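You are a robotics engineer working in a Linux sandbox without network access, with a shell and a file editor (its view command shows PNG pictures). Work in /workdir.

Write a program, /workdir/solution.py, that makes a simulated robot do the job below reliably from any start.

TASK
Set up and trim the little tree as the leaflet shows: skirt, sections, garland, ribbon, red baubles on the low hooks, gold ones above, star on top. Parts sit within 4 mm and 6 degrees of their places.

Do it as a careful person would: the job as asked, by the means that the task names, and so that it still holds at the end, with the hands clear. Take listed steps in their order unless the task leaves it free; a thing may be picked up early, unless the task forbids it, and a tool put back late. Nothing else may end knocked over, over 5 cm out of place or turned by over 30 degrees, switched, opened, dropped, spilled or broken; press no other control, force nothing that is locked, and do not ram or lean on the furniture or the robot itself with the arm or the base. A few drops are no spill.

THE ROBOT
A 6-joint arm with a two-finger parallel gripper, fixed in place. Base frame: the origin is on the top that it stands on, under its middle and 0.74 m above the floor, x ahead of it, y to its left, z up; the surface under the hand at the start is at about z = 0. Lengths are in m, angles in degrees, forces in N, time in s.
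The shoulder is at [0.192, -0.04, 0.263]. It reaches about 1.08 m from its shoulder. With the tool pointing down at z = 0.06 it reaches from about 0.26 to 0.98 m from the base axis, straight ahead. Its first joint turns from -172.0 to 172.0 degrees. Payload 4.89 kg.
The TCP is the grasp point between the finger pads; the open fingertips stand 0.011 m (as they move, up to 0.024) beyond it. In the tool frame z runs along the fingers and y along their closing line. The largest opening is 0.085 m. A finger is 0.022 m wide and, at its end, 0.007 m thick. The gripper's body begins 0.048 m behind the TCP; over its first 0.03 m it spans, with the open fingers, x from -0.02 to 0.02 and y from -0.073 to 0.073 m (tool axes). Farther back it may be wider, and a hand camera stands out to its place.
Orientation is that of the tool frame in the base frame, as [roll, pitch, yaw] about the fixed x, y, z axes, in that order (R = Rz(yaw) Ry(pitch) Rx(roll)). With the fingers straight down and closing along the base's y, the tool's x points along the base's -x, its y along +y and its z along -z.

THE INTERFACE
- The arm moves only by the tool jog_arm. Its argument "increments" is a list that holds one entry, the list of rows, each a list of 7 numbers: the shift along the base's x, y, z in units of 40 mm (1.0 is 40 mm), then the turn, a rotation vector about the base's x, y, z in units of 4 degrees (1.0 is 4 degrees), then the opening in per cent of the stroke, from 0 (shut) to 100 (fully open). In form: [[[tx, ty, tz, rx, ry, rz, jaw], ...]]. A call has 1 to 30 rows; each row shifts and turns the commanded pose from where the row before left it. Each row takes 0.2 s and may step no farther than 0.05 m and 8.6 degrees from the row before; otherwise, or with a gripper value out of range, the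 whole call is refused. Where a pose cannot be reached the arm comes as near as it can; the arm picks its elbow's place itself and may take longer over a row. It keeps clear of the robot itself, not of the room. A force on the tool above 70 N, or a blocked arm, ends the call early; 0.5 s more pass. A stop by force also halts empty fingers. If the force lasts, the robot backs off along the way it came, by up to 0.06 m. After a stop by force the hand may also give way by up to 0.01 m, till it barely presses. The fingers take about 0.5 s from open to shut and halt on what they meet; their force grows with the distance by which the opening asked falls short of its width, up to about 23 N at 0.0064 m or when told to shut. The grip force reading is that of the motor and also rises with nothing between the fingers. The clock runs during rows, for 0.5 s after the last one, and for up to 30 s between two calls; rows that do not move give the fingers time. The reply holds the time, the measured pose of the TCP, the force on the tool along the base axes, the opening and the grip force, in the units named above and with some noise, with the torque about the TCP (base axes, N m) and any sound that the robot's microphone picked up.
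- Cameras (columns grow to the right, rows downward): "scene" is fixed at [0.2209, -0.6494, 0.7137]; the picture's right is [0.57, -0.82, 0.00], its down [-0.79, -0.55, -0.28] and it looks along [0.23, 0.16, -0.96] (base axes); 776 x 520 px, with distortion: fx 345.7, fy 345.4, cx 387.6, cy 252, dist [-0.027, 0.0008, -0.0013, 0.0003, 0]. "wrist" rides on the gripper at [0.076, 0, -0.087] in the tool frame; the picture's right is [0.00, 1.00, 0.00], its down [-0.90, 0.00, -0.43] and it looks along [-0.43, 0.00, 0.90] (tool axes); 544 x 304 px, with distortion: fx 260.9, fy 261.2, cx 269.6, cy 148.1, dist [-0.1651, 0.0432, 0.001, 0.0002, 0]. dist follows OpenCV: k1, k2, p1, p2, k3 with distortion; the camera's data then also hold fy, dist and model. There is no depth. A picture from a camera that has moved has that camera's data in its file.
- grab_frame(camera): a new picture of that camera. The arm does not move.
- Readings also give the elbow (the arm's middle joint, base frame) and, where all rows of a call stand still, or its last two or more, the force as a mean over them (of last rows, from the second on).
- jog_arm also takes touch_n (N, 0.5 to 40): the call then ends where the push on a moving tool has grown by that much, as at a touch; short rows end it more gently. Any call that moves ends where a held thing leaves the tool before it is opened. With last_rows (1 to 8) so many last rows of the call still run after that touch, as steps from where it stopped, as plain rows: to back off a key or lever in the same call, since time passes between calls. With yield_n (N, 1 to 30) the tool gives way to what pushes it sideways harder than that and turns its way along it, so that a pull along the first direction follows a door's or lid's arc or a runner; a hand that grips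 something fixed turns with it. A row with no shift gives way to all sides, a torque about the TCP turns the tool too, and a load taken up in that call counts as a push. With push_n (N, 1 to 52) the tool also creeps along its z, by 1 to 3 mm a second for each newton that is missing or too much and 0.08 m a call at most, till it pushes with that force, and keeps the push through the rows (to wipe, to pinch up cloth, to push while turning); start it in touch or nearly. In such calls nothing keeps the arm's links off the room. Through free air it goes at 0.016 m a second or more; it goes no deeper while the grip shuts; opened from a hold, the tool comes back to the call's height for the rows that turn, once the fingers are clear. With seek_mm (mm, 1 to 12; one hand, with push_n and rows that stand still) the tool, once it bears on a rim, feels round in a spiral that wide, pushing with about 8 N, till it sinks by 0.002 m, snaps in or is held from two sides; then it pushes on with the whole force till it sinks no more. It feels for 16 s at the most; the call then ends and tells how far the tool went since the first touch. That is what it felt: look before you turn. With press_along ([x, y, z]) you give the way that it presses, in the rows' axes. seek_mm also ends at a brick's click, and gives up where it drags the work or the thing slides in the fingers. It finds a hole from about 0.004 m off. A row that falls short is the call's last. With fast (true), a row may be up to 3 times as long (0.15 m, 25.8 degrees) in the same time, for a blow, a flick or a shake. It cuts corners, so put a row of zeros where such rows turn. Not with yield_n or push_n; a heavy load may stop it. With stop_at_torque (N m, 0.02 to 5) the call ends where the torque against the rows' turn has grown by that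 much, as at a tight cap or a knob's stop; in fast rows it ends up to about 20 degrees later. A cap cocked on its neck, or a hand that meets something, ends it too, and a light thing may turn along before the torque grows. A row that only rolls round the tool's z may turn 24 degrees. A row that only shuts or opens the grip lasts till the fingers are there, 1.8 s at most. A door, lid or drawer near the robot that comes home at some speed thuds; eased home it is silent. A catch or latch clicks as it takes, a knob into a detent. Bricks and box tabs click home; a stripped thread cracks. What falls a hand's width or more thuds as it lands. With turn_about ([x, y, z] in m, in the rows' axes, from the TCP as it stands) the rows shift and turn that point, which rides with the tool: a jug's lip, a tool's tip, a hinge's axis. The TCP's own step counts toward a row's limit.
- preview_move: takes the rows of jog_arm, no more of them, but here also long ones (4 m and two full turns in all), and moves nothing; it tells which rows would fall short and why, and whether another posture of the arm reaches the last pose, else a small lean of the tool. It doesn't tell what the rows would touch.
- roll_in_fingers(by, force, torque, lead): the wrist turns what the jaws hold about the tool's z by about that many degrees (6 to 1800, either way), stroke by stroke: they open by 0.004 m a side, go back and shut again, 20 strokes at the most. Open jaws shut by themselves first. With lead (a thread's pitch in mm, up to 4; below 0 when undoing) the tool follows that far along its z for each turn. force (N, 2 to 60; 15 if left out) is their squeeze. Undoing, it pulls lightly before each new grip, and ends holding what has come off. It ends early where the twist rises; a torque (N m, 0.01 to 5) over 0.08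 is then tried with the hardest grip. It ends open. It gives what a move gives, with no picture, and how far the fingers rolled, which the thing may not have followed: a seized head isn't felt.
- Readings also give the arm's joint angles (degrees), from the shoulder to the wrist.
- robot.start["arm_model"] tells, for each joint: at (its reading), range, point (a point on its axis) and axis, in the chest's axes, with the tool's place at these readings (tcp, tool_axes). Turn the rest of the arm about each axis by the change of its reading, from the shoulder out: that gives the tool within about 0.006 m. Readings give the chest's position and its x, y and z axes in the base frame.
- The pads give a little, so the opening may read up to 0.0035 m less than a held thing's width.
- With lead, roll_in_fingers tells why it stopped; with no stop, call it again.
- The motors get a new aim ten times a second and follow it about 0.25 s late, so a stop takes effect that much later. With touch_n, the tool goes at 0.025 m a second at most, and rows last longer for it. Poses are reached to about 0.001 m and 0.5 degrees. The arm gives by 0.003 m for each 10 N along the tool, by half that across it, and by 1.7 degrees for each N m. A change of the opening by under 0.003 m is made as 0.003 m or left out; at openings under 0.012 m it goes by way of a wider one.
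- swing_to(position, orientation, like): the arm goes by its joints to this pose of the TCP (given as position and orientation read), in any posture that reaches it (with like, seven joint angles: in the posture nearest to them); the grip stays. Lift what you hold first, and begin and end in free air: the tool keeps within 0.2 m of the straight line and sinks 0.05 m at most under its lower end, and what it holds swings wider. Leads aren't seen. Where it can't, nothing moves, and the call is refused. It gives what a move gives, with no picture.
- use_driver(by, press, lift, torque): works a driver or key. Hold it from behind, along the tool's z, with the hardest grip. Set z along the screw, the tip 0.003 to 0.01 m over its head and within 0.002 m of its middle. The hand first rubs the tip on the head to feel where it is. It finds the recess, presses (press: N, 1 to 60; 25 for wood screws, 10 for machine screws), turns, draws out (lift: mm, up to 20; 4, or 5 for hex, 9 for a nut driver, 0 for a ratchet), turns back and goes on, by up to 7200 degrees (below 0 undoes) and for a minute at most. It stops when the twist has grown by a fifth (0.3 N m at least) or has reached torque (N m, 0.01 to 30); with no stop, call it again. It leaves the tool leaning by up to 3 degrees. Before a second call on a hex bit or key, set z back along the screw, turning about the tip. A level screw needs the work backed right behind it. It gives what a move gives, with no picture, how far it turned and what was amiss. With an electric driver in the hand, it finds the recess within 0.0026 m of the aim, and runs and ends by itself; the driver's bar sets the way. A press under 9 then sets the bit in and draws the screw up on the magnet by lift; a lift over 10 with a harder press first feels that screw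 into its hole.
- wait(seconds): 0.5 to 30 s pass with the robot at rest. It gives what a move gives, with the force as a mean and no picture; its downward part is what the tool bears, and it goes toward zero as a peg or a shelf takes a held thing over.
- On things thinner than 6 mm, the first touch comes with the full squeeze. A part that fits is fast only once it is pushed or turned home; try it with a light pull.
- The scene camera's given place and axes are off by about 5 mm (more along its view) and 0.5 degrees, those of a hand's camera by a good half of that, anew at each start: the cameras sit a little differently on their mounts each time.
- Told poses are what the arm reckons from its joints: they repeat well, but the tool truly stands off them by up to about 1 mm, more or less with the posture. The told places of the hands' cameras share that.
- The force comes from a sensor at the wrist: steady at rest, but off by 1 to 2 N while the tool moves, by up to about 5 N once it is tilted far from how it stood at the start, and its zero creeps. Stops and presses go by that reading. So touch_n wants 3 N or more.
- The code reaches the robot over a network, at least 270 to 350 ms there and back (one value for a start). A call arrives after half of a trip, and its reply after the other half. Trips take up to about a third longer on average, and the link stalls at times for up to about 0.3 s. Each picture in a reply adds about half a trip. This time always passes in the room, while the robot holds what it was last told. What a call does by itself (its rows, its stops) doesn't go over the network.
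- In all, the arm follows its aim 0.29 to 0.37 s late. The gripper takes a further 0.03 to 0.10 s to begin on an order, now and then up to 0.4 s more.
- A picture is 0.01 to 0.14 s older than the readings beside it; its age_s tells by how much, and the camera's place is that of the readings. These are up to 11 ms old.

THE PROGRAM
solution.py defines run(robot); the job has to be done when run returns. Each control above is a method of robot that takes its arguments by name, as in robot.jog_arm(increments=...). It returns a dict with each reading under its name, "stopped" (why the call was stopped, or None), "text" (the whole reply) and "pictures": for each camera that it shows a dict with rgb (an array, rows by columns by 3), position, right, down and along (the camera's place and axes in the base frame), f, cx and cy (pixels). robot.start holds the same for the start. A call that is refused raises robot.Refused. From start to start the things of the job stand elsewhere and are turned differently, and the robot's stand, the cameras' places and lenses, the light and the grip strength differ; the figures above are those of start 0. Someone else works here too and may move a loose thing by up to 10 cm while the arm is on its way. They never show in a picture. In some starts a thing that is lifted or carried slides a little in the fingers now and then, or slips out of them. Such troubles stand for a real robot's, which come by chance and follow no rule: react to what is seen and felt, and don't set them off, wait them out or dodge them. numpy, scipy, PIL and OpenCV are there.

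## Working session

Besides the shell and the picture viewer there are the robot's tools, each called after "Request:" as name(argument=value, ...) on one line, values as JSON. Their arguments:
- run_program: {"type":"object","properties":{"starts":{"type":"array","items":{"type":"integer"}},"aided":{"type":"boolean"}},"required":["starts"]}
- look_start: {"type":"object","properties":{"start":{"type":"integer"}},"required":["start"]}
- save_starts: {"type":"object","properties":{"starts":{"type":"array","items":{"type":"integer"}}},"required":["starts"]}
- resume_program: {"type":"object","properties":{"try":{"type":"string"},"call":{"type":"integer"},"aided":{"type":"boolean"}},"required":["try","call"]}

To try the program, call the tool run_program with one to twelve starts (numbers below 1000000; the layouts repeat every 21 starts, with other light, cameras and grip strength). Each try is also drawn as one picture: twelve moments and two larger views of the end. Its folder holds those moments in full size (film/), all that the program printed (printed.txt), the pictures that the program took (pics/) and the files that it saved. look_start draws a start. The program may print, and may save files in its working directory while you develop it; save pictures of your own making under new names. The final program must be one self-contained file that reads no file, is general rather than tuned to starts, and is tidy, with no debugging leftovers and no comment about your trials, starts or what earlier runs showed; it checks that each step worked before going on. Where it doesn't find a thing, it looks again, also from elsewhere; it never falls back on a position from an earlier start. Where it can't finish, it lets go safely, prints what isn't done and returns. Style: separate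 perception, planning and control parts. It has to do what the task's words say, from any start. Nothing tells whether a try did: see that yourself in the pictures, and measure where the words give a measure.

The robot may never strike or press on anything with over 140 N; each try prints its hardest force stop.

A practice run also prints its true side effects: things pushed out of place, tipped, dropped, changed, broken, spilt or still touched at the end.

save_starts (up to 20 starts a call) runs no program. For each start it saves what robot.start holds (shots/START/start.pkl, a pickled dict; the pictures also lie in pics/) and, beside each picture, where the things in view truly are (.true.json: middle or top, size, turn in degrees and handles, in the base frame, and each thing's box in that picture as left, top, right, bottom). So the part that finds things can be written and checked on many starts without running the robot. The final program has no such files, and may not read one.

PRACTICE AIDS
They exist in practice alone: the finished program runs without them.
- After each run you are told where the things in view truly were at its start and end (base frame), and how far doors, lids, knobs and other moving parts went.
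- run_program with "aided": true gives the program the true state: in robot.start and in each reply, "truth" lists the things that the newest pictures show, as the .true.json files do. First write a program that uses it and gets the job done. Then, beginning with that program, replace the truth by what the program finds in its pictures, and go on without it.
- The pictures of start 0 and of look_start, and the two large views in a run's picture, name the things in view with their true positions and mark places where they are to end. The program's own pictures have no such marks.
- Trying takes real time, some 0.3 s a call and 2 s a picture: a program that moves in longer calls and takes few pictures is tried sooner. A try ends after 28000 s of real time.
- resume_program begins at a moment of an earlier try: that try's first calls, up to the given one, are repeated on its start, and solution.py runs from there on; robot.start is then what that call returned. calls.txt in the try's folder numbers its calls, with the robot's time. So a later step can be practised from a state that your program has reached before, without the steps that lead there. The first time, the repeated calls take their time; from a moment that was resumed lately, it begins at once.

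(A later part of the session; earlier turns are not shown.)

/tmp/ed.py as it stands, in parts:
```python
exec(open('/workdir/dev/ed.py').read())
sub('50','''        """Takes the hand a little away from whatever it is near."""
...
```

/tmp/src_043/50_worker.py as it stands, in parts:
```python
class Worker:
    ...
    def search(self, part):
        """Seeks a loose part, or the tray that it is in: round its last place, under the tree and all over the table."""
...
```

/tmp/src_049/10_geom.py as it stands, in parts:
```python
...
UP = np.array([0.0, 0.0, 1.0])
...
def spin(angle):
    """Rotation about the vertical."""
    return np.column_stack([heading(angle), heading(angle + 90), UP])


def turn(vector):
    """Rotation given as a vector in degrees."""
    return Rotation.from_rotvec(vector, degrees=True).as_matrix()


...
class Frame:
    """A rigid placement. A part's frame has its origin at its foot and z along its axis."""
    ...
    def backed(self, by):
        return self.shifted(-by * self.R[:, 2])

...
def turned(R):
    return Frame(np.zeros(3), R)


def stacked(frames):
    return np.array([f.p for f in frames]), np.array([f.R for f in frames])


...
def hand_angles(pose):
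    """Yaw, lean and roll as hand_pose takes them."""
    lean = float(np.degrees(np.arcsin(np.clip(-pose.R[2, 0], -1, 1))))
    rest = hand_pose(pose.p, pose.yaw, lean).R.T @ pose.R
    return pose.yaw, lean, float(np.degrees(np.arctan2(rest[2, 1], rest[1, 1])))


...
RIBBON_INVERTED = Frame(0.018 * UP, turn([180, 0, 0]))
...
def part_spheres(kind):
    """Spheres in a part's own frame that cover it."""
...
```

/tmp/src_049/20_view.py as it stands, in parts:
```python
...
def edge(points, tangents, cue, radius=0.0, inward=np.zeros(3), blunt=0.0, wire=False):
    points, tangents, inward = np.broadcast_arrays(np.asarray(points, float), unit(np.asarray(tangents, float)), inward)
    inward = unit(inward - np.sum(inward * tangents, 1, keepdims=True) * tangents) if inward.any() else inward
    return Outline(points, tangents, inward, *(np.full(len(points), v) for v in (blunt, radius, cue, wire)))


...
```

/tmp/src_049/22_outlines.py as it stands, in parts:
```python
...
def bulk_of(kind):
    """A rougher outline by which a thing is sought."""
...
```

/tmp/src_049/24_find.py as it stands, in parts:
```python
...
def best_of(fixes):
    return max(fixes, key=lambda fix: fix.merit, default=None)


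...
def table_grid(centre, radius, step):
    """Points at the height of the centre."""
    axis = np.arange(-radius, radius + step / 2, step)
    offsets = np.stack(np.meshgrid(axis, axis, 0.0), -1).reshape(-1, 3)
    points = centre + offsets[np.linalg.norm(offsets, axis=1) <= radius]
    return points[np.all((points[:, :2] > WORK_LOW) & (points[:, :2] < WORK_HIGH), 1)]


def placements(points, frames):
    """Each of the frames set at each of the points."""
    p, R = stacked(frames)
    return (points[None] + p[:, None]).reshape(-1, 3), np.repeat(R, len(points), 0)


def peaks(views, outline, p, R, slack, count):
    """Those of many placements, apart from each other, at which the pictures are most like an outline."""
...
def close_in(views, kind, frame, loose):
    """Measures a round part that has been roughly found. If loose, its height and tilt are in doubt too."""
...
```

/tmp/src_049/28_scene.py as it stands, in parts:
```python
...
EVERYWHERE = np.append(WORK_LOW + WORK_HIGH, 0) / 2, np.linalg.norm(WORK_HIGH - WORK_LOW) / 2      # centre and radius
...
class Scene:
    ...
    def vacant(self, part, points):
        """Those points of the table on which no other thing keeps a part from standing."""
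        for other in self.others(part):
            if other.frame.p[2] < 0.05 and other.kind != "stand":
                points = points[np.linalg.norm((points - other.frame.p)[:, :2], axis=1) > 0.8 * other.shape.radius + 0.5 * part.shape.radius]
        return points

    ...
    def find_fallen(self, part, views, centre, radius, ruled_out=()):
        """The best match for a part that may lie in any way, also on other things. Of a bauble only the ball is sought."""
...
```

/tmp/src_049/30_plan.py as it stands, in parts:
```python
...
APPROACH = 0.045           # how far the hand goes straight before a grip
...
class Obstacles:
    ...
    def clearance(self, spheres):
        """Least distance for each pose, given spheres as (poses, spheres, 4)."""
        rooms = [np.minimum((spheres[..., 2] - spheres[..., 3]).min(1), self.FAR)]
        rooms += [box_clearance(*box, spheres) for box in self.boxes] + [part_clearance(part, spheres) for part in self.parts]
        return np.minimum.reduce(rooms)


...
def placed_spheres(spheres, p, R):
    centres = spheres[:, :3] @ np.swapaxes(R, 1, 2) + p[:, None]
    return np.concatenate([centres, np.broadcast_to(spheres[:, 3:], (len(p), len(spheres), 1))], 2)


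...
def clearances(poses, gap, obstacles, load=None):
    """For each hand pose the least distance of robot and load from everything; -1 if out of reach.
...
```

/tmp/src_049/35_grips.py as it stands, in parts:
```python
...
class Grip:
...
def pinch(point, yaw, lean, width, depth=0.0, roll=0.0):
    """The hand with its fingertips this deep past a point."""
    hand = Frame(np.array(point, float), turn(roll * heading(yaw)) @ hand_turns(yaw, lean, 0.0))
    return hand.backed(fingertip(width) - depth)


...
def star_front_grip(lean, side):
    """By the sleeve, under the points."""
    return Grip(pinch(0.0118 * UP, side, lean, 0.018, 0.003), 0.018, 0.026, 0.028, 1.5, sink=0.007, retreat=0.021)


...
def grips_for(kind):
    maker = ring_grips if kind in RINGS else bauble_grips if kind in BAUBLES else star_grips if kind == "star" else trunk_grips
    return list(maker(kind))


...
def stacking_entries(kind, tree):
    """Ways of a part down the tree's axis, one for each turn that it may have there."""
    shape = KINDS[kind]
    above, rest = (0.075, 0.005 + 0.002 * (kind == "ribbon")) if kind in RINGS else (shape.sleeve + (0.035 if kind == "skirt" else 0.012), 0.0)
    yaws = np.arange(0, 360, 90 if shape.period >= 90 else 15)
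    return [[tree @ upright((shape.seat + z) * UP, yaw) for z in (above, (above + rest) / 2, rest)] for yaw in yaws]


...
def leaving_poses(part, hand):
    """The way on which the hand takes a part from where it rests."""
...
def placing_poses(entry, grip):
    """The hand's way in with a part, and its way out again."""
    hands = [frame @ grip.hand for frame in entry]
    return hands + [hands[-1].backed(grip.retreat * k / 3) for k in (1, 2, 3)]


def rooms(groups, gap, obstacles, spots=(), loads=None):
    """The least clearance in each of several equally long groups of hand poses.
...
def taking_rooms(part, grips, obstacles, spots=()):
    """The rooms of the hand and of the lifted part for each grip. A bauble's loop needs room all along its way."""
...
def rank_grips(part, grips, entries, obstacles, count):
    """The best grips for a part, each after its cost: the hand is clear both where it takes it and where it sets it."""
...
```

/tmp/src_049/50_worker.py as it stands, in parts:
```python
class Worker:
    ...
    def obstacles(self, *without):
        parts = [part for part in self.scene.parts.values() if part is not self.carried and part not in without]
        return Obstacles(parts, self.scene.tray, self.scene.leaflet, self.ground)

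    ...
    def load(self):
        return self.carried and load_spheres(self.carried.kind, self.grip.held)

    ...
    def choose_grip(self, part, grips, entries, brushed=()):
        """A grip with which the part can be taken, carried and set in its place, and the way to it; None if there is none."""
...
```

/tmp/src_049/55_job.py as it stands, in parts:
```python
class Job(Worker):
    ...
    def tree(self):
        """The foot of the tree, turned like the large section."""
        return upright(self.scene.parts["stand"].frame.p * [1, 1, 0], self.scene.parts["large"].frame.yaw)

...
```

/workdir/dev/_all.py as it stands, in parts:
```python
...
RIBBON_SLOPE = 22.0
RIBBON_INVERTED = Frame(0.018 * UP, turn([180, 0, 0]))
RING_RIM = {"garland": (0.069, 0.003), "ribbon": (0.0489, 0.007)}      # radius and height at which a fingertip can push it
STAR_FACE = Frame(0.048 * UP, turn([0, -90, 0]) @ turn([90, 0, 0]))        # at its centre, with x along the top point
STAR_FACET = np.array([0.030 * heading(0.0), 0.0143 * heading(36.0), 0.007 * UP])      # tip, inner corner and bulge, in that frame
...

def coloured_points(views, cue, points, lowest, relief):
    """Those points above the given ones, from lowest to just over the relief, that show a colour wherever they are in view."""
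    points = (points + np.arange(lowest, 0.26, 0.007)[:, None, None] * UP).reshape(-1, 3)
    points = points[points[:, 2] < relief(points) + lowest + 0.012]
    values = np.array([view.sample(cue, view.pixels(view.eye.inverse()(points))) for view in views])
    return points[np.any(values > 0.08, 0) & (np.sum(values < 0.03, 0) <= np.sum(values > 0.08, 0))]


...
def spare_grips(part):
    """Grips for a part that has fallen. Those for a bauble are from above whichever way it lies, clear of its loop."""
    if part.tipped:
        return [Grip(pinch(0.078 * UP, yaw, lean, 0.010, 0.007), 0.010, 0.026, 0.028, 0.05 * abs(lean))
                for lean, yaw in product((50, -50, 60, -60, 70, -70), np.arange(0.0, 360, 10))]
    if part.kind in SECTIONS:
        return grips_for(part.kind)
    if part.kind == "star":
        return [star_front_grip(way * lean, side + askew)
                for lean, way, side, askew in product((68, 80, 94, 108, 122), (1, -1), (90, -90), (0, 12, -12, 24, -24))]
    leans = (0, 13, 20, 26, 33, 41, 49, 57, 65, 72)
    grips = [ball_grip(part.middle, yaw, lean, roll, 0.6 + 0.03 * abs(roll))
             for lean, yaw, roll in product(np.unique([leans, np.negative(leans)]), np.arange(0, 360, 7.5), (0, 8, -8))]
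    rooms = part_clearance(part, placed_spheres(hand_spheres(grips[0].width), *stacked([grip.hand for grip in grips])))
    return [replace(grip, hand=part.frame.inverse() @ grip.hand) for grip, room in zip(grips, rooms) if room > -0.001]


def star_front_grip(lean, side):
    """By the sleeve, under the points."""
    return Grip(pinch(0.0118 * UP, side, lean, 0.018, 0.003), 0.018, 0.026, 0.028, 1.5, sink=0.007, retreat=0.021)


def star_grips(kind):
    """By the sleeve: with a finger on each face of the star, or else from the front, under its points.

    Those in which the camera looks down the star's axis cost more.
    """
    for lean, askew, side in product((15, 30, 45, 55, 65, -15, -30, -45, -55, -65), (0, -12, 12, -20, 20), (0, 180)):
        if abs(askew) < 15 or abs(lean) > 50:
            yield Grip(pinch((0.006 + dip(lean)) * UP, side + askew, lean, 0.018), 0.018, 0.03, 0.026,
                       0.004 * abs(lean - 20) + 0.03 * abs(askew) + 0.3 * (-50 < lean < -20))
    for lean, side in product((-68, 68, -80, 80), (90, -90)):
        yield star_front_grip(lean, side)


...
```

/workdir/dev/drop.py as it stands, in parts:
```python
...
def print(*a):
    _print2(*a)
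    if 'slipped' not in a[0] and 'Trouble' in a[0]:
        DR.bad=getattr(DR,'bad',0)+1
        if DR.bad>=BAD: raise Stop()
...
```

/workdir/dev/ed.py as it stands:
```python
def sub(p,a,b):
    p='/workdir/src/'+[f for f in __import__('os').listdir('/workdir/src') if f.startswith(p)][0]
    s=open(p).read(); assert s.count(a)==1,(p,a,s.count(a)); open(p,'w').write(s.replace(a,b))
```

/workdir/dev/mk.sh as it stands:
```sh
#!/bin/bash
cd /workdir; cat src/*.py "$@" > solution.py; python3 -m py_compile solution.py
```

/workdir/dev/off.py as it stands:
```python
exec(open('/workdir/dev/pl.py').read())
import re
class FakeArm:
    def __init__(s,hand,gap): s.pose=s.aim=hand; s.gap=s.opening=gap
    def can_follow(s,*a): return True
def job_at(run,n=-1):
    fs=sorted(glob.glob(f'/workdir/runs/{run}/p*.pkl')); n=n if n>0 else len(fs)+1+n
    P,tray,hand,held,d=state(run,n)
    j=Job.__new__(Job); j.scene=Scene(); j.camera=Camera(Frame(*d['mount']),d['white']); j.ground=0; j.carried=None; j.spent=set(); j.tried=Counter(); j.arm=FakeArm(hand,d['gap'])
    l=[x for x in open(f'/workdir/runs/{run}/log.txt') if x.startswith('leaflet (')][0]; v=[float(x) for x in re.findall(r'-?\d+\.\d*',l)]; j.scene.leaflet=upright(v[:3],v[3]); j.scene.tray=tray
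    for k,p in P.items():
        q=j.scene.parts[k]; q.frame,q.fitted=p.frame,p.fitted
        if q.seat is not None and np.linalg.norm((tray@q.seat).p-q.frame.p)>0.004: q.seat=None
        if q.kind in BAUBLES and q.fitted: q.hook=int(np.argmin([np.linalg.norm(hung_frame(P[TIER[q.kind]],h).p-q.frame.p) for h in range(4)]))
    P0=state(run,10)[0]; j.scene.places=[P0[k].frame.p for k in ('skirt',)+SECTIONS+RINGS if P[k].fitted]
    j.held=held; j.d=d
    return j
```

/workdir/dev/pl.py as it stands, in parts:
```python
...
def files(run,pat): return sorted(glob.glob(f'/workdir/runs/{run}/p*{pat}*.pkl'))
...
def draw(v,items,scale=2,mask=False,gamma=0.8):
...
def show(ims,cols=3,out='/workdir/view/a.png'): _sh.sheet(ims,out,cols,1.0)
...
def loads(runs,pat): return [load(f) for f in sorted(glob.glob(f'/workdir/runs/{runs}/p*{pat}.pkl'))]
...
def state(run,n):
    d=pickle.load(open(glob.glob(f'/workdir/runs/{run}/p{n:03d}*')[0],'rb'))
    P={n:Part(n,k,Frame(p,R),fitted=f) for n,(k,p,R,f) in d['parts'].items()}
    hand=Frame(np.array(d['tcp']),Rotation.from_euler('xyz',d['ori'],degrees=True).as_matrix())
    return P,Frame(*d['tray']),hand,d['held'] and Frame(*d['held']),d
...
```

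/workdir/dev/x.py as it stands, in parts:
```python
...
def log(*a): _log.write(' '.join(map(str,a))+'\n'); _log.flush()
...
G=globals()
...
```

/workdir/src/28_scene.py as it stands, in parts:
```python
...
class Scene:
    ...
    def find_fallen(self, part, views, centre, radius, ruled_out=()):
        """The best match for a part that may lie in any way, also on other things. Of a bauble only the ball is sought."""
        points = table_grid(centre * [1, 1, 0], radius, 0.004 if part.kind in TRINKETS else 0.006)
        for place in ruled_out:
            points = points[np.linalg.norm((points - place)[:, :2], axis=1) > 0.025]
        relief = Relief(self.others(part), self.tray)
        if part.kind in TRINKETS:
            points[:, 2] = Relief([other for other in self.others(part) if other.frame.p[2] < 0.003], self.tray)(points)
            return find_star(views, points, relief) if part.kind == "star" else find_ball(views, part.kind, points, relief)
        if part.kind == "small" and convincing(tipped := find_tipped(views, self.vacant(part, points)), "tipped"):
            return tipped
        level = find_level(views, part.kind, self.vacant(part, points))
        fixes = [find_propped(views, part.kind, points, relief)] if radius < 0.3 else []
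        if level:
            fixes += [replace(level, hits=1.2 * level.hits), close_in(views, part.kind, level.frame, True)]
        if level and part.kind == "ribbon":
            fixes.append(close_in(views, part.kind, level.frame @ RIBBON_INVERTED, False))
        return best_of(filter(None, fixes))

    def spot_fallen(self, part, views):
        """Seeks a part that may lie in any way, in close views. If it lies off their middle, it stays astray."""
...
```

```bash
cd /workdir && cat > dev/slips.py <<'EOF'
import glob,re,collections,sys
C=collections.defaultdict(lambda:[0,0]); 
for f in sorted(glob.glob('/workdir/runs/0[3-9]*/log.txt')):
    L=open(f).read().split('\n'); cur=None; inj=False
    for l in L:
        m=re.match(r'\s+grip (\w+).*?\[\s*(-?[\d.]+)\s+(-?[\d.]+)\s+(-?[\d.]+)\s*\] world',l)
        if m: pend=(m[1],abs(int(float(m[3])))); 
        if l.strip().startswith('shut to') and 'pend' in dir():
            cur=pend; C[cur][0]+=1; inj=False
        if l.startswith('NOTE drop '): inj=True
        if l.startswith('NOTE slip') and cur and not inj:
            C[cur][1]+=1; print(f.split('/')[-2],cur,l[10:70])
K=collections.defaultdict(list)
for (k,l),(n,s) in sorted(C.items()): K[k].append(f'{l}:{s}/{n}')
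for k,v in K.items(): print(k,' '.join(v))
EOF
python3 dev/slips.py
```

```text
032_start30 ('red', 65) at [ 0.3194 -0.3403  0.1196] from [ 0.2101 -0.3632  0.0056]
032_start37 ('red', 41) at [ 0.2525 -0.5703  0.321 ] from [ 0.2521 -0.3052  0.0052]
032_start39 ('red', 41) at [ 0.3022 -0.3118  0.3211] from [ 0.1655 -0.3742  0.0055]
032_start39 ('gold', 41) at [ 0.3354 -0.269   0.1566] from [ 0.1226 -0.3889  0.0053]
032_start39 ('star', 30) at [ 0.1302 -0.3076  0.1489] from [ 0.0935 -0.2453  0.01  ]
032_start40 ('red', 41) at [ 0.2794 -0.2212  0.2   ] from [ 0.2141 -0.2849  0.0055]
032_start40 ('gold', 49) at [ 0.2166 -0.3133  0.3199] from [ 0.1674 -0.2403  0.0056]
032_start40 ('star', 68) at [ 0.2329 -0.245   0.3607] from [ 0.189  -0.1896  0.01  ]
032_start42 ('garland', 0) at [ 0.2537 -0.738   0.2397] from [ 0.2048 -0.637  -0.    ]
032_start42 ('red', 41) at [ 0.2504 -0.5385  0.2804] from [ 0.2148 -0.3484  0.0059]
032_start42 ('gold', 26) at [ 0.2221 -0.4386  0.1315] from [ 0.2039 -0.4501  0.0054]
032_start42 ('star', 30) at [ 0.2154 -0.35    0.2228] from [ 0.1617 -0.2658  0.01  ]
033_start48 ('gold', 41) at [ 0.2294 -0.364   0.0932] from [ 0.1513 -0.3926  0.0053]
033_start56 ('red', 41) at [ 0.2891 -0.3488  0.0632] from [ 0.2624 -0.3548  0.0051]
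033_start56 ('red', 41) at [ 0.3703 -0.6339  0.0856] from [ 0.2651 -0.263   0.0052]
033_start61 ('ribbon', 41) at [ 0.2466 -0.0365  0.0525] from [ 0.2843 -0.0466 -0.    ]
038_start56 ('large', 15) at [ 0.3365 -0.8464  0.2009] from [ 0.3418 -0.9079  0.    ]
039_start62 ('star', 55) at [ 0.2875 -0.2356  0.1489] from [ 0.2166 -0.1646  0.01  ]
039_start63 ('middle', 0) at [ 0.42   -0.2761  0.1369] from [ 0.4204 -0.2765 -0.    ]
039_start67 ('skirt', 15) at [ 0.3621 -0.5637  0.1788] from [ 0.422  -0.6402 -0.    ]
039_start70 ('large', 15) at [ 0.3294 -0.8354  0.2033] from [ 0.3241 -0.9254 -0.    ]
039_start70 ('ribbon', 41) at [ 0.379  -0.0902  0.1288] from [ 0.3039 -0.0137 -0.    ]
039_start70 ('red', 41) at [ 0.4652 -0.5603  0.0628] from [ 0.1539 -0.3403  0.0051]
042_start94 ('middle', 0) at [ 0.4503 -0.3416  0.2464] from [ 0.415  -0.3045  0.    ]
042_start94 ('red', 33) at [ 0.1499 -0.3388  0.4805] from [ 0.2434 -0.2635  0.0052]
042_start94 ('gold', 26) at [ 0.2196 -0.3278  0.084 ] from [ 0.2    -0.3585  0.005 ]
042_start94 ('star', 45) at [ 0.2705 -0.3318  0.2441] from [ 0.2177 -0.1712  0.01  ]
042_start95 ('garland', 0) at [ 0.2305 -0.6082  0.1078] from [ 0.1959 -0.6465 -0.    ]
042_start95 ('red', 33) at [ 0.2206 -0.402   0.1206] from [ 0.2415 -0.4004  0.005 ]
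042_start95 ('gold', 26) at [ 0.2346 -0.6772  0.1497] from [ 0.1959 -0.4031  0.005 ]
042_start95 ('star', 15) at [ 0.2771 -0.3923  0.2369] from [ 0.2083 -0.2603  0.01  ]
043_start100 ('red', 41) at [ 0.2732 -0.36    0.3993] from [ 0.2497 -0.3054  0.0055]
043_start101 ('garland', 0) at [ 0.1881 -0.6     0.3222] from [ 0.2261 -0.5768 -0.    ]
043_start101 ('red', 33) at [ 0.2307 -0.3853  0.1597] from [ 0.2502 -0.3825  0.0052]
043_start101 ('gold', 33) at [ 0.1811 -0.4017  0.1985] from [ 0.204  -0.3895  0.0052]
043_start101 ('star', 15) at [ 0.2763 -0.3756  0.2174] from [ 0.208  -0.2478  0.01  ]
043_start102 ('red', 41) at [ 0.4942 -0.4387  0.2398] from [ 0.1684 -0.3745  0.0057]
043_start102 ('gold', 33) at [ 0.1461 -0.3848  0.1208] from [ 0.1256 -0.3921  0.0056]
043_start102 ('star', 30) at [ 0.1313 -0.3246  0.1727] from [ 0.0961 -0.251   0.01  ]
043_start103 ('red', 41) at [ 0.2789 -0.235   0.1452] from [ 0.2122 -0.2377  0.0051]
043_start103 ('red', 66) at [ 0.277  -0.2741  0.0925] from [ 0.2837 -0.2353  0.0177]
043_start103 ('gold', 57) at [ 0.1298 -0.6379  0.1207] from [ 0.1693 -0.3739  0.0056]
043_start96 ('large', 15) at [ 0.2926 -0.8658  0.2028] from [ 0.3179 -0.9105  0.    ]
043_start96 ('red', 41) at [ 0.2821 -0.334   0.3605] from [ 0.179  -0.2578  0.0055]
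043_start96 ('gold', 33) at [ 0.1594 -0.3684  0.1996] from [ 0.0741 -0.3588  0.0051]
043_start97 ('gold', 26) at [ 0.1211 -0.4155  0.1996] from [ 0.1527 -0.3325  0.0058]
043_start98 ('red', 41) at [ 0.33   -0.3151  0.0688] from [ 0.2632 -0.307   0.005 ]
043_start98 ('gold', 41) at [ 0.222  -0.5332  0.3602] from [ 0.2175 -0.3054  0.0052]
043_start99 ('red', 41) at [ 0.3069 -0.3079  0.2795] from [ 0.2177 -0.2342  0.0057]
043_start99 ('gold', 33) at [ 0.2533 -0.3283  0.1441] from [ 0.1577 -0.317   0.0057]
043_start99 ('star', 68) at [ 0.2754 -0.2711  0.3294] from [ 0.2048 -0.1802  0.01  ]
044_start104 ('skirt', 15) at [ 0.4045 -0.6344  0.1602] from [ 0.4361 -0.6743 -0.    ]
044_start104 ('large', 15) at [ 0.3377 -0.7642  0.2096] from [ 0.3739 -0.9105 -0.    ]
044_start104 ('middle', 0) at [ 0.4256 -0.2709  0.1998] from [ 0.4257 -0.2709 -0.    ]
044_start104 ('ribbon', 41) at [ 0.3125 -0.0843  0.1942] from [ 0.2543  0.0023 -0.    ]
044_start104 ('small', 0) at [ 0.3364 -0.478   0.3834] from [ 0.4702 -0.0611  0.    ]
044_start105 ('skirt', 15) at [ 0.3852 -0.6505  0.1055] from [ 0.3893 -0.6649 -0.    ]
044_start105 ('garland', 0) at [ 0.302  -0.6663  0.185 ] from [ 0.2056 -0.6356 -0.    ]
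044_start105 ('middle', 0) at [ 0.4095 -0.2716  0.1823] from [ 0.4203 -0.2772  0.    ]
044_start105 ('ribbon', 41) at [ 0.4061 -0.3569  0.2786] from [ 0.302  -0.0601  0.    ]
044_start105 ('small', 0) at [ 0.4025 -0.4564  0.3828] from [ 0.4716 -0.0418 -0.    ]
045_start106 ('skirt', 15) at [ 0.3792 -0.6789  0.1718] from [ 0.4082 -0.6669 -0.    ]
045_start106 ('large', 15) at [ 0.3019 -0.7977  0.2066] from [ 0.3039 -0.9095 -0.    ]
045_start107 ('skirt', 15) at [ 0.3734 -0.5509  0.181 ] from [ 0.4343 -0.6628 -0.    ]
045_start107 ('large', 15) at [ 0.2967 -0.8602  0.1899] from [ 0.3057 -0.8881  0.    ]
045_start108 ('skirt', 15) at [ 0.3521 -0.6124  0.1817] from [ 0.4359 -0.7264 -0.    ]
045_start108 ('large', 25) at [ 0.3057 -0.8338  0.2037] from [ 0.3072 -0.967   0.    ]
045_start108 ('garland', 0) at [ 0.224  -0.8085  0.228 ] from [ 0.2105 -0.7185 -0.    ]
045_start108 ('middle', 0) at [ 0.2776 -0.5202  0.2995] from [ 0.4338 -0.3199 -0.    ]
045_start109 ('skirt', 15) at [ 0.3862 -0.6314  0.173 ] from [ 0.4213 -0.6412 -0.    ]
045_start109 ('skirt', 15) at [ 0.3636 -0.554   0.19  ] from [ 0.4126 -0.6401 -0.    ]
045_start109 ('skirt', 15) at [ 0.3928 -0.6138  0.0771] from [ 0.392  -0.6164  0.0027]
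045_start109 ('large', 15) at [ 0.3155 -0.8628  0.2026] from [ 0.3236 -0.922   0.    ]
045_start109 ('garland', 0) at [ 0.3508 -0.6471  0.1913] from [ 0.2171 -0.6514 -0.    ]
045_start109 ('middle', 0) at [ 0.4419 -0.2246  0.2468] from [ 0.4319 -0.2699 -0.    ]
045_start109 ('ribbon', 41) at [ 0.3377 -0.0667  0.1885] from [ 0.3027 -0.0475 -0.    ]
045_start109 ('ribbon', 41) at [ 0.3859 -0.1006  0.1835] from [ 0.3073 -0.0472 -0.    ]
045_start110 ('skirt', 15) at [ 0.3986 -0.577   0.1787] from [ 0.4351 -0.673  -0.    ]
045_start110 ('large', 15) at [ 0.3051 -0.7627  0.2101] from [ 0.3033 -0.9053 -0.    ]
045_start110 ('garland', 0) at [ 0.2127 -0.7503  0.1204] from [ 0.2101 -0.6634 -0.    ]
045_start110 ('middle', 0) at [ 0.4247 -0.3747  0.2465] from [ 0.4314 -0.2803  0.    ]
045_start110 ('ribbon', 41) at [ 0.2586 -0.0907  0.1252] from [ 0.2198 -0.0397 -0.    ]
045_start110 ('ribbon', 41) at [ 0.2862 -0.1655  0.1869] from [ 0.2448 -0.0446  0.    ]
045_start110 ('ribbon', 41) at [ 0.3068 -0.227   0.2094] from [ 0.2868 -0.0957  0.    ]
045_start110 ('small', 0) at [ 0.4616 -0.2067  0.2177] from [ 0.4476 -0.0703  0.    ]
045_start110 ('small', 0) at [ 0.4558 -0.2456  0.1948] from [ 0.4602 -0.1596  0.    ]
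045_start110 ('small', 0) at [ 0.4928 -0.2396  0.1987] from [ 0.511 -0.224 -0.   ]
045_start111 ('skirt', 15) at [ 0.3639 -0.5522  0.1935] from [ 0.4167 -0.6673 -0.    ]
045_start111 ('large', 15) at [ 0.256  -0.8945  0.2012] from [ 0.2772 -0.919   0.    ]
045_start111 ('garland', 0) at [ 0.2694 -0.6396  0.1532] from [ 0.2077 -0.6565 -0.    ]
045_start111 ('middle', 0) at [ 0.4219 -0.2314  0.1804] from [ 0.4113 -0.2748 -0.    ]
045_start111 ('ribbon', 41) at [ 0.2931 -0.1548  0.1842] from [ 0.2385 -0.0389 -0.    ]
045_start111 ('ribbon', 41) at [ 0.3577 -0.1489  0.1607] from [ 0.281  -0.0847 -0.    ]
045_start111 ('ribbon', 41) at [ 0.3615 -0.2017  0.1654] from [ 0.3215 -0.1047 -0.    ]
045_start111 ('small', 0) at [ 0.4792 -0.2293  0.2397] from [ 0.4597 -0.0601 -0.    ]
045_start111 ('small', 0) at [ 0.4644 -0.2451  0.2469] from [ 0.4717 -0.1367 -0.    ]
045_start111 ('small', 0) at [ 0.4411 -0.3266  0.2865] from [ 0.4719 -0.1929 -0.    ]
046_start112 ('skirt', 15) at [ 0.4137 -0.5555  0.1808] from [ 0.4438 -0.669  -0.    ]
046_start112 ('large', 15) at [ 0.3512 -0.5856  0.2221] from [ 0.3254 -0.9248  0.    ]
046_start112 ('garland', 0) at [ 0.3139 -0.547   0.1873] from [ 0.2314 -0.6727 -0.    ]
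046_start112 ('middle', 0) at [ 0.4386 -0.2598  0.2808] from [ 0.4291 -0.2847  0.    ]
046_start112 ('ribbon', 41) at [ 0.3395 -0.0613  0.2418] from [ 0.3021 -0.0138 -0.    ]
046_start112 ('small', 0) at [ 0.3734 -0.477   0.3998] from [ 0.4624 -0.0448 -0.    ]
046_start113 ('skirt', 15) at [ 0.3307 -0.5738  0.1839] from [ 0.4359 -0.6753 -0.    ]
046_start113 ('large', 15) at [ 0.3096 -0.6444  0.2183] from [ 0.3552 -0.8874 -0.    ]
046_start113 ('garland', 0) at [ 0.2606 -0.6024  0.237 ] from [ 0.2025 -0.6654 -0.    ]
046_start113 ('middle', 0) at [ 0.3389 -0.3766  0.2524] from [ 0.3824 -0.2702 -0.    ]
046_start113 ('ribbon', 41) at [ 0.2637 -0.0637  0.2097] from [ 0.281  -0.0665 -0.    ]
046_start113 ('small', 0) at [ 0.4438 -0.3125  0.2818] from [ 0.4668 -0.0557 -0.    ]
047_start3 ('small', 80) at [ 0.5449 -0.15    0.1576] from [ 0.4606 -0.0648  0.0551]
050_start117 ('ribbon', 41) at [ 0.301  -0.1476  0.2162] from [ 0.2703 -0.0305 -0.    ]
050_start118 ('red', 33) at [ 0.1064 -0.5579  0.1091] from [ 0.2216 -0.2592  0.0046]
050_start118 ('gold', 49) at [ 0.4181 -0.4071  0.1459] from [ 0.1924 -0.1993  0.0051]
050_start118 ('star', 55) at [ 0.2956 -0.2691  0.2204] from [ 0.2313 -0.1598  0.01  ]
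050_start119 ('ribbon', 41) at [ 0.3285 -0.1264  0.1709] from [ 0.2533 -0.0696 -0.    ]
050_start119 ('red', 41) at [ 0.3459 -0.6071  0.2797] from [ 0.2653 -0.3067  0.0058]
050_start120 ('red', 33) at [ 0.2655 -0.2974  0.0885] from [ 0.2122 -0.2789  0.0051]
050_start120 ('gold', 41) at [ 0.2176 -0.2932  0.0808] from [ 0.1668 -0.2714  0.0052]
050_start120 ('star', 68) at [ 0.3627 -0.4925  0.3607] from [ 0.2068 -0.1796  0.01  ]
050_start121 ('red', 41) at [ 0.3782 -0.2576  0.0801] from [ 0.2374 -0.2601  0.0057]
garland 0:10/82
gold 0:0/1 5:0/1 11:0/1 13:0/1 20:0/1 26:4/36 28:0/1 29:0/1 30:0/1 31:0/1 33:4/56 35:0/1 37:0/1 39:0/2 41:4/57 43:0/1 44:0/2 45:0/1 48:0/1 49:2/38 51:0/3 57:1/9 58:0/1 60:0/1 62:0/1 63:0/1 65:0/8 67:0/1 68:0/1 69:0/1 72:0/2 74:0/1
large 0:0/5 15:11/79 25:1/3
middle 0:10/82
red 0:0/2 2:0/1 4:0/1 13:0/4 14:0/1 20:0/3 21:0/1 22:0/1 24:0/1 26:0/25 32:0/2 33:5/81 34:0/1 35:0/1 37:0/1 39:0/1 41:15/101 42:0/2 43:0/1 44:0/2 47:0/4 49:0/20 50:0/3 53:0/1 55:0/1 56:0/1 57:0/12 58:0/2 61:0/1 65:1/5 66:1/2 67:0/1
ribbon 41:16/90
skirt 15:13/88
small 0:10/92 60:0/5 70:0/1 80:1/8
star 15:2/11 30:3/15 45:1/3 55:2/9 68:3/22 72:0/1 80:0/5 86:0/3
```

```bash
cd /workdir && ls runs/050_start121 | grep star_ | head -24 | tr '\n' ' '; grep -E "^leaflet|^mount" runs/050_start121/log.txt; awk '/== star/{f=1} f' runs/050_start121/log.txt | grep -c preview; awk '/== star/{f=1} f' runs/050_start121/log.txt | grep preview | head -12
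```

```text
p118_star_align_hooks_measure_hooks.pkl p119_star_check_baubles_check_bauble.pkl p120_star_check_baubles_check_bauble.pkl p121_star_check_baubles_check_bauble.pkl p122_star_check_baubles_check_bauble.pkl p123_star_check_baubles_check_bauble.pkl p124_star_check_baubles_check_bauble.pkl p125_star_check_baubles_check_bauble.pkl p126_star_check_baubles_check_bauble.pkl p127_star_locate_sight.pkl p128_star_take_close_on.pkl p129_star_take_gauge.pkl p130_star_bring_gauge.pkl p131_star_locate_sight.pkl p132_star_locate_sight.pkl p133_star_locate_sight.pkl p134_star_build_check_tree.pkl p135_star_build_check_tree.pkl p136_star_align_hooks_measure_hooks.pkl p137_star_check_baubles_check_bauble.pkl p138_star_check_baubles_check_bauble.pkl p139_star_check_baubles_check_bauble.pkl p140_star_check_baubles_check_bauble.pkl p141_star_check_baubles_check_bauble.pkl leaflet (array([ 0.1056, -0.8034,  0.    ]), 5.0)
mount [ 0.0005 -0.0005 -0.0021] [-0.0186 -0.1553  0.1276] share 0.84 err -1 2 -0 y-0 tilt 0/0
0
```

```bash
cd /workdir && cat > /tmp/t16.py <<'EOF'
import glob,re,collections,numpy as np
S=collections.defaultdict(list)
for f in sorted(glob.glob('/workdir/runs/0[3-9]*/log.txt')):
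    L=open(f).read().split('\n')
    for i,l in enumerate(L):
        if 'bring_gauge' in l and i+1<len(L):
            m=re.search(r'fix (\w+) (\S+) .*change \[(.*?)\] \[(.*?)\]',L[i+1])
            if m and m[2]=='OK':
                d=np.array(m[3].split(),float); r=np.array(m[4].split(),float)
                S[m[1]].append((np.linalg.norm(d),np.linalg.norm(r),f.split('/')[-2]))
for k,v in S.items():
    print(k,len(v),[(round(a,1),round(b),n[-9:]) for a,b,n in sorted(v,reverse=True)[:4]])
EOF
python3 /tmp/t16.py; grep -c "shifted" runs/0[3-9]*/printed.txt | grep -v ":0" | tr '\n' ' '; grep -B8 "has shifted" runs/0[3-9]*/log.txt | grep -E "shut to|gap|shifted" | cut -c1-170 | head
```

```text
skirt 65 [(np.float64(6.9), 1, '8_start55'), (np.float64(4.6), 0, '3_start61'), (np.float64(1.2), 1, '2_start94'), (np.float64(0.7), 0, '_start106')]
large 66 [(np.float64(3.6), 3, '0_start91'), (np.float64(3.0), 2, '0_start91'), (np.float64(2.1), 1, '3_start48'), (np.float64(2.1), 1, '9_start69')]
garland 62 [(np.float64(6.0), 4, '3_start56'), (np.float64(2.8), 3, '8_start51'), (np.float64(2.7), 2, '3_start55'), (np.float64(2.5), 1, '0_start89')]
middle 63 [(np.float64(2.4), 3, '0_start93'), (np.float64(1.8), 1, '3_start56'), (np.float64(1.5), 1, '_start108'), (np.float64(1.2), 1, '2_start94')]
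ribbon 60 [(np.float64(8.0), 2, '8_start55'), (np.float64(7.1), 4, '0_start88'), (np.float64(5.9), 4, '3_start46'), (np.float64(5.7), 7, '3_start51')]
small 62 [(np.float64(5.5), 3, '48_start3'), (np.float64(2.5), 3, '48_start4'), (np.float64(2.0), 2, '47_start1'), (np.float64(1.9), 2, '48_start3')]
red 244 [(np.float64(5.0), 3, '9_start63'), (np.float64(4.1), 2, '8_start51'), (np.float64(3.9), 1, '0_start87'), (np.float64(3.6), 2, '8_start61')]
gold 204 [(np.float64(4.4), 4, '3_start61'), (np.float64(3.1), 5, '0_start85'), (np.float64(2.9), 3, '9_start70'), (np.float64(2.8), 2, '2_start95')]
star 47 [(np.float64(6.6), 17, '_start103'), (np.float64(4.7), 5, '9_start67'), (np.float64(3.2), 2, '9_start72'), (np.float64(3.1), 2, '0_start93')]
runs/039_start63/printed.txt:1 runs/039_start67/printed.txt:1 runs/043_start97/printed.txt:1 runs/049_start114/printed.txt:1 runs/050_start121/printed.txt:1 runs/039_start63/log.txt-     jog {'touch_n': 5} t 260.5 [0.4202, -0.276, 0.0969] left [ 0.2 -0.5 -0.3] F [0.5, -0.2, 0.5] gap 0.0432 None
runs/039_start63/log.txt-     jog {'touch_n': 5} t 264.3 [0.4203, -0.2763, 0.0776] left [ 0.1 -0.2 -1. ] F [0.5, -0.2, 0.4] gap 0.0432 None
runs/039_start63/log.txt-     shut to 0.0189
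runs/039_start63/log.txt:PRINT Trouble: the middle section has shifted in the fingers.
runs/039_start67/log.txt-     jog {'touch_n': 5} t 326.6 [0.4329, -0.2694, 0.0968] left [-0.3  0.  -0.2] F [0.1, -0.1, 0.2] gap 0.0432 None
runs/039_start67/log.txt-     jog {'touch_n': 5} t 330.4 [0.4321, -0.2694, 0.0776] left [ 0.5  0.  -1. ] F [0.1, -0.2, 0.4] gap 0.0432 None
runs/039_start67/log.txt-     shut to 0.0188
runs/039_start67/log.txt:PRINT Trouble: the middle section has shifted in the fingers.
runs/043_start97/log.txt-     jog {'touch_n': 5} t 426.6 [0.2469, -0.2675, 0.0518] left [-1.   0.6  0. ] F [-1.7, -1.0, 0.4] gap 0.0345 None
runs/043_start97/log.txt-     jog {'touch_n': 5} t 430.3 [0.234, -0.2635, 0.0369] left [-0.6  0.5 -0.2] F [-1.8, -1.8, 0.7] gap 0.0345 None
```

```bash
cd /workdir && cat > /tmp/t17.py <<'EOF'
exec(open('/workdir/dev/off.py').read())
for n in (127,133):
    j=job_at('050_start121',n); part=j.scene.parts['star']; j.scene.parts['stand'].fitted=True
    if n==133: part.frame=state('050_start121',134)[0]['star'].frame; part.seat=None
    ents=stacking_entries('star',j.tree); G=grips_for('star'); ob=j.obstacles(part)
    print(n,part.frame.p,part.frame.yaw,j.tree.p,j.tree.yaw)
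    tk=taking_rooms(part,G,ob)[:,0]
    for g,t in zip(G,tk):
        if t>-0.003:
            pr=rooms([placing_poses(e,g) for e in ents],g.release,ob)[:,0]
            print(np.round(hand_angles(g.hand)),'take %.0f'%(1000*t),np.round(1000*pr))
    t0=time.time(); print(j.choose_grip(part,G,ents) is not None,time.time()-t0)
EOF
python3 /tmp/t17.py
```

```text
127 [ 0.1863 -0.1707  0.01  ] 107.21726167231782 [ 0.3513 -0.4732 -0.    ] 0.29268951460000003
False 0.028071880340576172
133 [ 0.4212 -0.2845  0.0109] -87.66154888391738 [ 0.3513 -0.4732 -0.    ] 0.29268951460000003
False 0.048438310623168945
```

```bash
cd /workdir && cat > /tmp/t17.py <<'EOF'
exec(open('/workdir/dev/off.py').read())
for n in (127,134):
    j=job_at('050_start121',n); part=j.scene.parts['star']; j.scene.parts['stand'].fitted=True
    ents=stacking_entries('star',j.tree); G=grips_for('star'); ob=j.obstacles(part)
    print(n,part.frame.p,part.frame.yaw,part.frame.tilt,j.tree.p,j.tree.yaw)
    tk=taking_rooms(part,G,ob)[:,0]
    for k in np.argsort(-tk)[:6]:
        g,t=G[k],tk[k]
        pr=rooms([placing_poses(e,g) for e in ents],g.release,ob)[:,0]
        h=part.frame@g.hand
        print(np.round(hand_angles(g.hand)),'take %.1f'%(1000*t),np.round(1000*pr),np.round(1000*clearances([h.backed(APPROACH*k/4) for k in range(5)]+leaving_poses(part,h),g.opening,ob),1), 'load %.1f'%(1000*ob.clearance(placed_spheres(part_spheres('star'),*stacked([leaving_poses(part,h)[-1]@g.held])))[0]))
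EOF
python3 /tmp/t17.py; grep -n -E "grip star" runs/050_start1{18,20}/log.txt runs/043*/log.txt | cut -c1-120 | head -30
```

```text
127 [ 0.1863 -0.1707  0.01  ] 107.21726167231782 0.0 [ 0.3513 -0.4732 -0.    ] 0.29268951460000003
[ 90. -68.  -0.] take -3.6 [    8. -1000.     8.     8.] [-3.6  2.5  8.4 13.8 18.  -3.6 -3.6] load 23.9
[ 90. -80.  -0.] take -15.6 [    8. -1000.     7. -1000.] [-15.6 -13.6 -11.7  -9.7  -7.7  -7.6  10.8] load 23.9
[-160.   55.   -0.] take -19.4 [    8. -1000.     8.     8.] [-16.  -19.3 -19.4 -16.2 -18.2 -11.7  -8.7] load 23.9
[ 20. -55.  -0.] take -19.4 [    8. -1000.    -5. -1000.] [-16.  -19.3 -19.4 -16.2 -18.2 -11.7  -8.7] load 23.9
[-90.  68.  -0.] take -30.2 [5. 9. 8. 8.] [-30.2 -26.  -21.8 -17.6 -13.4 -22.2  -0.2] load 23.9
[-160.   65.    0.] take -56.3 [    8. -1000.     9.     8.] [-39.6 -47.8 -53.  -54.3 -56.3 -38.2 -38.1] load 23.9
134 [ 0.4212 -0.2845  0.0109] -87.66154888391738 95.26858326783308 [ 0.3513 -0.4732 -0.    ] 0.29268951460000003
[90. 80. -0.] take -5.0 [    7. -1000. -1000.     9.] [-5.2  0.   4.1  3.   3.3  1.3 12.4] load 27.6
[-90. -80.  -0.] take -5.0 [    7. -1000.     8. -1000.] [-5.2  0.   4.1  3.   3.3  1.3 12.4] load 27.6
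[-90. -68.  -0.] take -19.5 [    8.     8.     8. -1000.] [-12.4  -6.4 -11.9 -19.5 -14.1  -6.8  -4.8] load 27.6
[90. 68. -0.] take -19.5 [8. 8. 5. 9.] [-12.4  -6.4 -11.9 -19.5 -14.1  -6.8  -4.8] load 27.6
[20. 55.  0.] take -57.0 [    8.     8.     8. -1000.] [-57.  -56.4 -55.8 -55.2 -54.5 -54.2 -47.4] load 27.6
[-160.  -55.    0.] take -57.0 [   -5. -1000.     8. -1000.] [-57.  -56.4 -55.8 -55.2 -54.5 -54.2 -47.4] load 27.6
runs/050_start118/log.txt:433:   grip star [-20.  55.  -0.] world [52. 55.  0.]
runs/050_start118/log.txt:493:   grip star [90. 80. -0.] world [161. -14.   9.]
runs/050_start120/log.txt:376:   grip star [ 90. -68.  -0.] world [170. -68.  -0.]
runs/050_start120/log.txt:576:   grip star None
runs/050_start120/log.txt:578:   grip star [ 90. -72. 180.] world [137. -14.   9.]
runs/050_start120/log.txt:593:   grip star [90. 80. -0.] world [ -3. -15.  12.]
runs/043_start101/log.txt:490:   grip star [ -0. -15.   0.] world [ 98. -15.   0.]
runs/043_start101/log.txt:546:   grip star [ 0. 30. -0.] world [155.  30.  -0.]
runs/043_start102/log.txt:433:   grip star [180.  30.  -0.] world [-69.  30.   0.]
runs/043_start102/log.txt:489:   grip star [180.  30.  -0.] world [-21.  30.  -0.]
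runs/043_start103/log.txt:474:   grip star [ 90. -68.  -0.] world [-178.  -68.    0.]
runs/043_start99/log.txt:429:   grip star [ 90. -68.  -0.] world [170. -68.  -0.]
runs/043_start99/log.txt:497:   grip star None
runs/043_start99/log.txt:499:   grip star None
runs/043_start99/log.txt:500:   grip star None
runs/043_start99/log.txt:542:   grip star None
runs/043_start99/log.txt:544:   grip star None
runs/043_start99/log.txt:545:   grip star None
runs/043_start99/log.txt:587:   grip star None
runs/043_start99/log.txt:589:   grip star None
runs/043_start99/log.txt:590:   grip star None
runs/043_start99/log.txt:632:   grip star None
runs/043_start99/log.txt:634:   grip star None
runs/043_start99/log.txt:635:   grip star None
runs/043_start99/log.txt:677:   grip star None
runs/043_start99/log.txt:679:   grip star None
runs/043_start99/log.txt:680:   grip star None
runs/043_start99/log.txt:722:   grip star None
runs/043_start99/log.txt:724:   grip star None
runs/043_start99/log.txt:725:   grip star None
```

```bash
cd /workdir && cat > /tmp/t18.py <<'EOF'
exec(open('/workdir/dev/off.py').read())
V=[load(files('050_start117','%03d'%n)[0]) for n in (36,37,38,41,42,45)]
for v in V: print([{k:t[k] for k in t if k in('centre','tilt','yaw','size')} for t in v.truth if 'ribbon' in t['name']])
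show([draw(v,[],1) for v in V],3)
EOF
python3 /tmp/t18.py
```

```text
[{'centre': [0.254, -0.095, 0.053], 'size': [0.104, 0.104, 0.018], 'yaw': 105.0, 'tilt': 82}]
[{'centre': [0.254, -0.095, 0.053], 'size': [0.104, 0.104, 0.018], 'yaw': 105.0, 'tilt': 82}]
[{'centre': [0.254, -0.095, 0.053], 'size': [0.104, 0.104, 0.018], 'yaw': 105.0, 'tilt': 82}]
[{'centre': [0.254, -0.095, 0.053], 'size': [0.104, 0.104, 0.018], 'yaw': 105.0, 'tilt': 82}]
[{'centre': [0.254, -0.095, 0.053], 'size': [0.104, 0.104, 0.018], 'yaw': 105.0, 'tilt': 82}]
[{'centre': [0.254, -0.095, 0.053], 'size': [0.104, 0.104, 0.018], 'yaw': 105.0, 'tilt': 82}]
```

View /workdir/view/a.png

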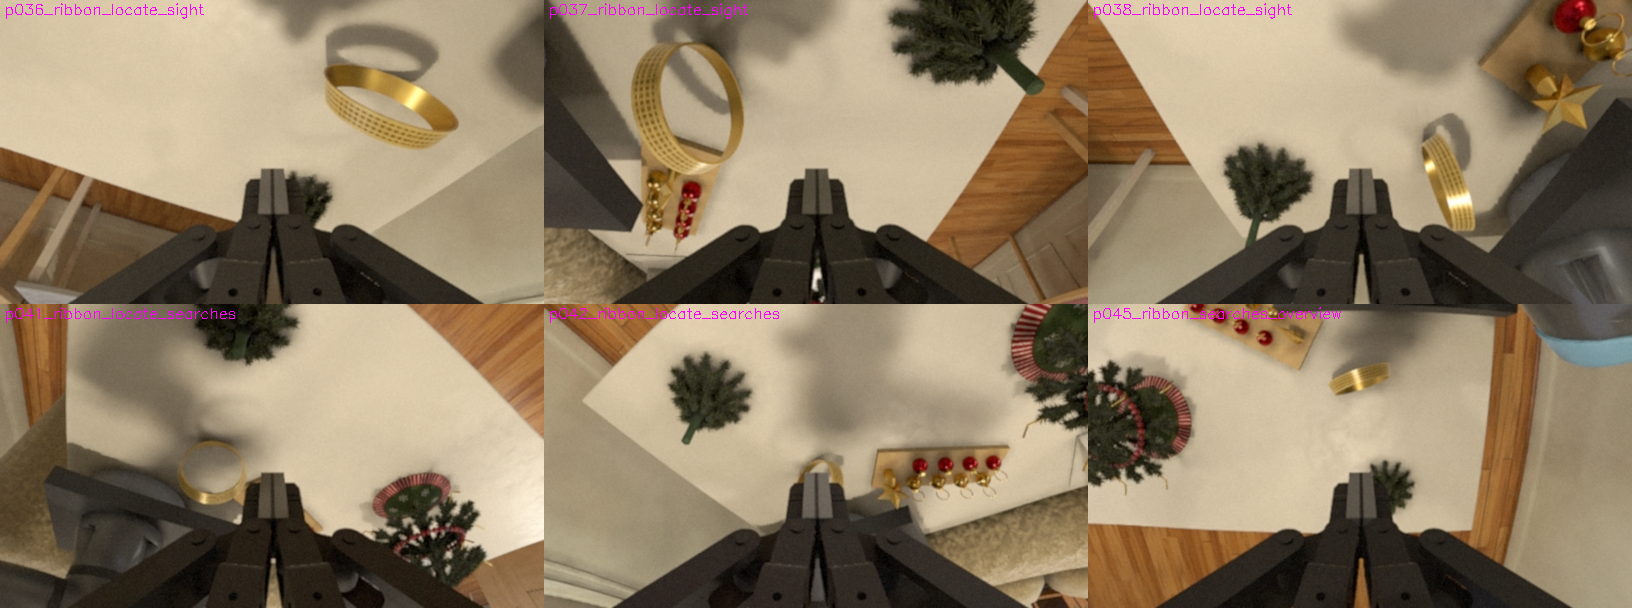

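```bash
cd /workdir && cat > /tmp/e.py <<'EOF'
exec(open('/workdir/dev/ed.py').read())
sub('10','''RIBBON_INVERTED = Frame(0.018 * UP, turn([180, 0, 0]))
''','''RIBBON_INVERTED = Frame(0.018 * UP, turn([180, 0, 0]))
RIBBON_ON_EDGE = Frame(0.053 * UP, turn([0, 82, 0])) @ Frame(-0.009 * UP)
''')
sub('24','''def coloured_points(''','''def find_on_edge(views, points):
    """The best match for the ribbon standing on its edge."""
    poses = [turned(spin(yaw)) @ RIBBON_ON_EDGE for yaw in range(0, 360, 15)]
    frames = peaks(views, bulk_of("ribbon"), *placements(points, poses), 0.006, 4)
    return best_of([close_in(views, "ribbon", frame @ side, True) for frame in frames for side in (Frame(np.zeros(3)), RIBBON_INVERTED)])


def coloured_points(''')
sub('28','''            fixes.append(close_in(views, part.kind, level.frame @ RIBBON_INVERTED, False))
''','''            fixes.append(close_in(views, part.kind, level.frame @ RIBBON_INVERTED, False))
        if part.kind == "ribbon":
            fixes.append(find_on_edge(views, self.vacant(part, points)))
''')
sub('35','''    return Grip(pinch(0.0118 * UP, side, lean, 0.018, 0.003), 0.018, 0.026, 0.028, 1.5, sink=0.007, retreat=0.021)''','''    hand = pinch(0.0118 * UP, side + askew, lean, 0.018, 0.003)
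    return Grip(hand, 0.018, 0.026, 0.028, 1.5 + 0.04 * abs(askew), sink=0.007, retreat=0.021)''')
sub('35','def star_front_grip(lean, side):','def star_front_grip(lean, side, askew):')
sub('35','star_front_grip(way * lean, side + askew)','star_front_grip(way * lean, side, askew)')
sub('35','''    for lean, side in product((-68, 68, -80, 80), (90, -90)):
        yield star_front_grip(lean, side)''','''    for lean, side, askew in product((-68, 68, -80, 80), (90, -90), (0, 6, -6, 12, -12)):
        yield star_front_grip(lean, side, askew)''')
EOF
python3 /tmp/e.py; dev/mk.sh; head -5 dev/pl.py; cat > /tmp/t19.py <<'EOF'
exec(open('/workdir/dev/off.py').read())
for run,ns,c,r in [('050_start117',(36,37,38),None,0.13),('050_start117',(41,42),None,0.25),('050_start117',(43,44,45),1,0)]+[(r,None,None,0.13) for r in ('045_start110','045_start111','046_start112','046_start113','050_start119')]:
    if ns is None: ns=[int(v.name[1:4]) for v in loads(run,'ribbon_locate_sight')[1:4]]
    V=[load(files(run,'%03d'%n)[0]) for n in ns]; j=job_at(run,ns[0]); part=j.scene.parts['ribbon']
    t=[t for v in V for t in v.truth if 'ribbon' in t['name']][0]; t0=time.time()
    c,r=EVERYWHERE if c else (part.frame.p,r)
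    e=find_on_edge(V,j.scene.vacant(part,table_grid(c*[1,1,0],r,0.006))); t1=time.time()-t0
    f=j.scene.find_fallen(part,V,c,r)
    print(run,ns,t['tilt'],[x and ('%.2f/%d'%(x.share,x.sought),np.round(1000*(x.frame(0.009*UP)-t['centre'])).tolist(),round(x.frame.tilt)) for x in (e,f)],'%.0fs'%t1)
    if ns[0]==36:
        part.frame=f.frame; j.scene.parts['stand'].fitted=True
        for c,g in rank_grips(part,grips_for('ribbon'),stacking_entries('ribbon',j.tree),j.obstacles(part),3): print('  ',round(c,1),np.round(hand_angles(part.frame@g.hand)))
EOF
python3 /tmp/t19.py; python3 /tmp/t17.py | cut -c1-70 | sed -n '1,3p;8,10p'
```

```text
exec(open('/workdir/dev/lib.py').read())
import sys,time
sys.path.insert(0,'/workdir/dev')
import sheet as _sh
RUNS=['011_start1','013_start0','013_start4','013_start13','013_start14']
050_start117 (36, 37, 38) 82 [('0.44/280', [-0.0, -2.0, -0.0], 81), ('0.44/280', [-0.0, -2.0, -0.0], 81)] 3s
   1.9 [52. 29. 75.]
   1.9 [13. 40. 22.]
   1.9 [27. 40. 41.]
050_start117 (41, 42) 82 [('0.37/109', [0.0, -1.0, 0.0], 79), ('0.37/109', [0.0, -1.0, 0.0], 79)] 4s
050_start117 (43, 44, 45) 82 [('0.33/200', [-1.0, -3.0, -0.0], 82), ('0.33/200', [-1.0, -3.0, -0.0], 82)] 18s
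045_start110 [73, 74, 75] 0 [('0.13/203', [38.0, -6.0, 44.0], 96), ('0.61/292', [-1.0, 2.0, 0.0], 0)] 3s
045_start111 [67, 68, 69] 0 [('0.14/241', [5.0, -41.0, 45.0], 96), ('0.66/277', [-1.0, -1.0, -0.0], 0)] 3s
046_start112 [76, 77, 78] 0 [('0.12/257', [-12.0, -32.0, 46.0], 104), ('0.67/299', [-1.0, -0.0, -0.0], 0)] 3s
046_start113 [79, 80, 81] 0 [('0.11/236', [32.0, -33.0, 42.0], 87), ('0.70/293', [1.0, -0.0, -0.0], 0)] 3s
050_start119 [42, 43, 44] 0 [('0.17/244', [-19.0, -47.0, 45.0], 82), ('0.56/227', [2.0, -1.0, -0.0], 0)] 3s
127 [ 0.1863 -0.1707  0.01  ] 107.21726167231782 0.0 [ 0.3513 -0.4732 
[ 84. -68.   0.] take 1.2 [ 8. -7.  8.  9.] [ 1.1  5.3  9.5 13.8 18.  
[ 78. -68.  -0.] take 1.2 [ 8. -1.  8.  9.] [ 1.1  5.3  9.5 13.8 18.  
134 [ 0.4212 -0.2845  0.0109] -87.66154888391738 95.26858326783308 [ 0
[102.  80.   0.] take 4.8 [    8.     8. -1000.    -0.] [ 4.5 15.3 17.
[-78. -80.   0.] take 4.8 [-1000.     8. -1000. -1000.] [ 4.5 15.3 17.
```

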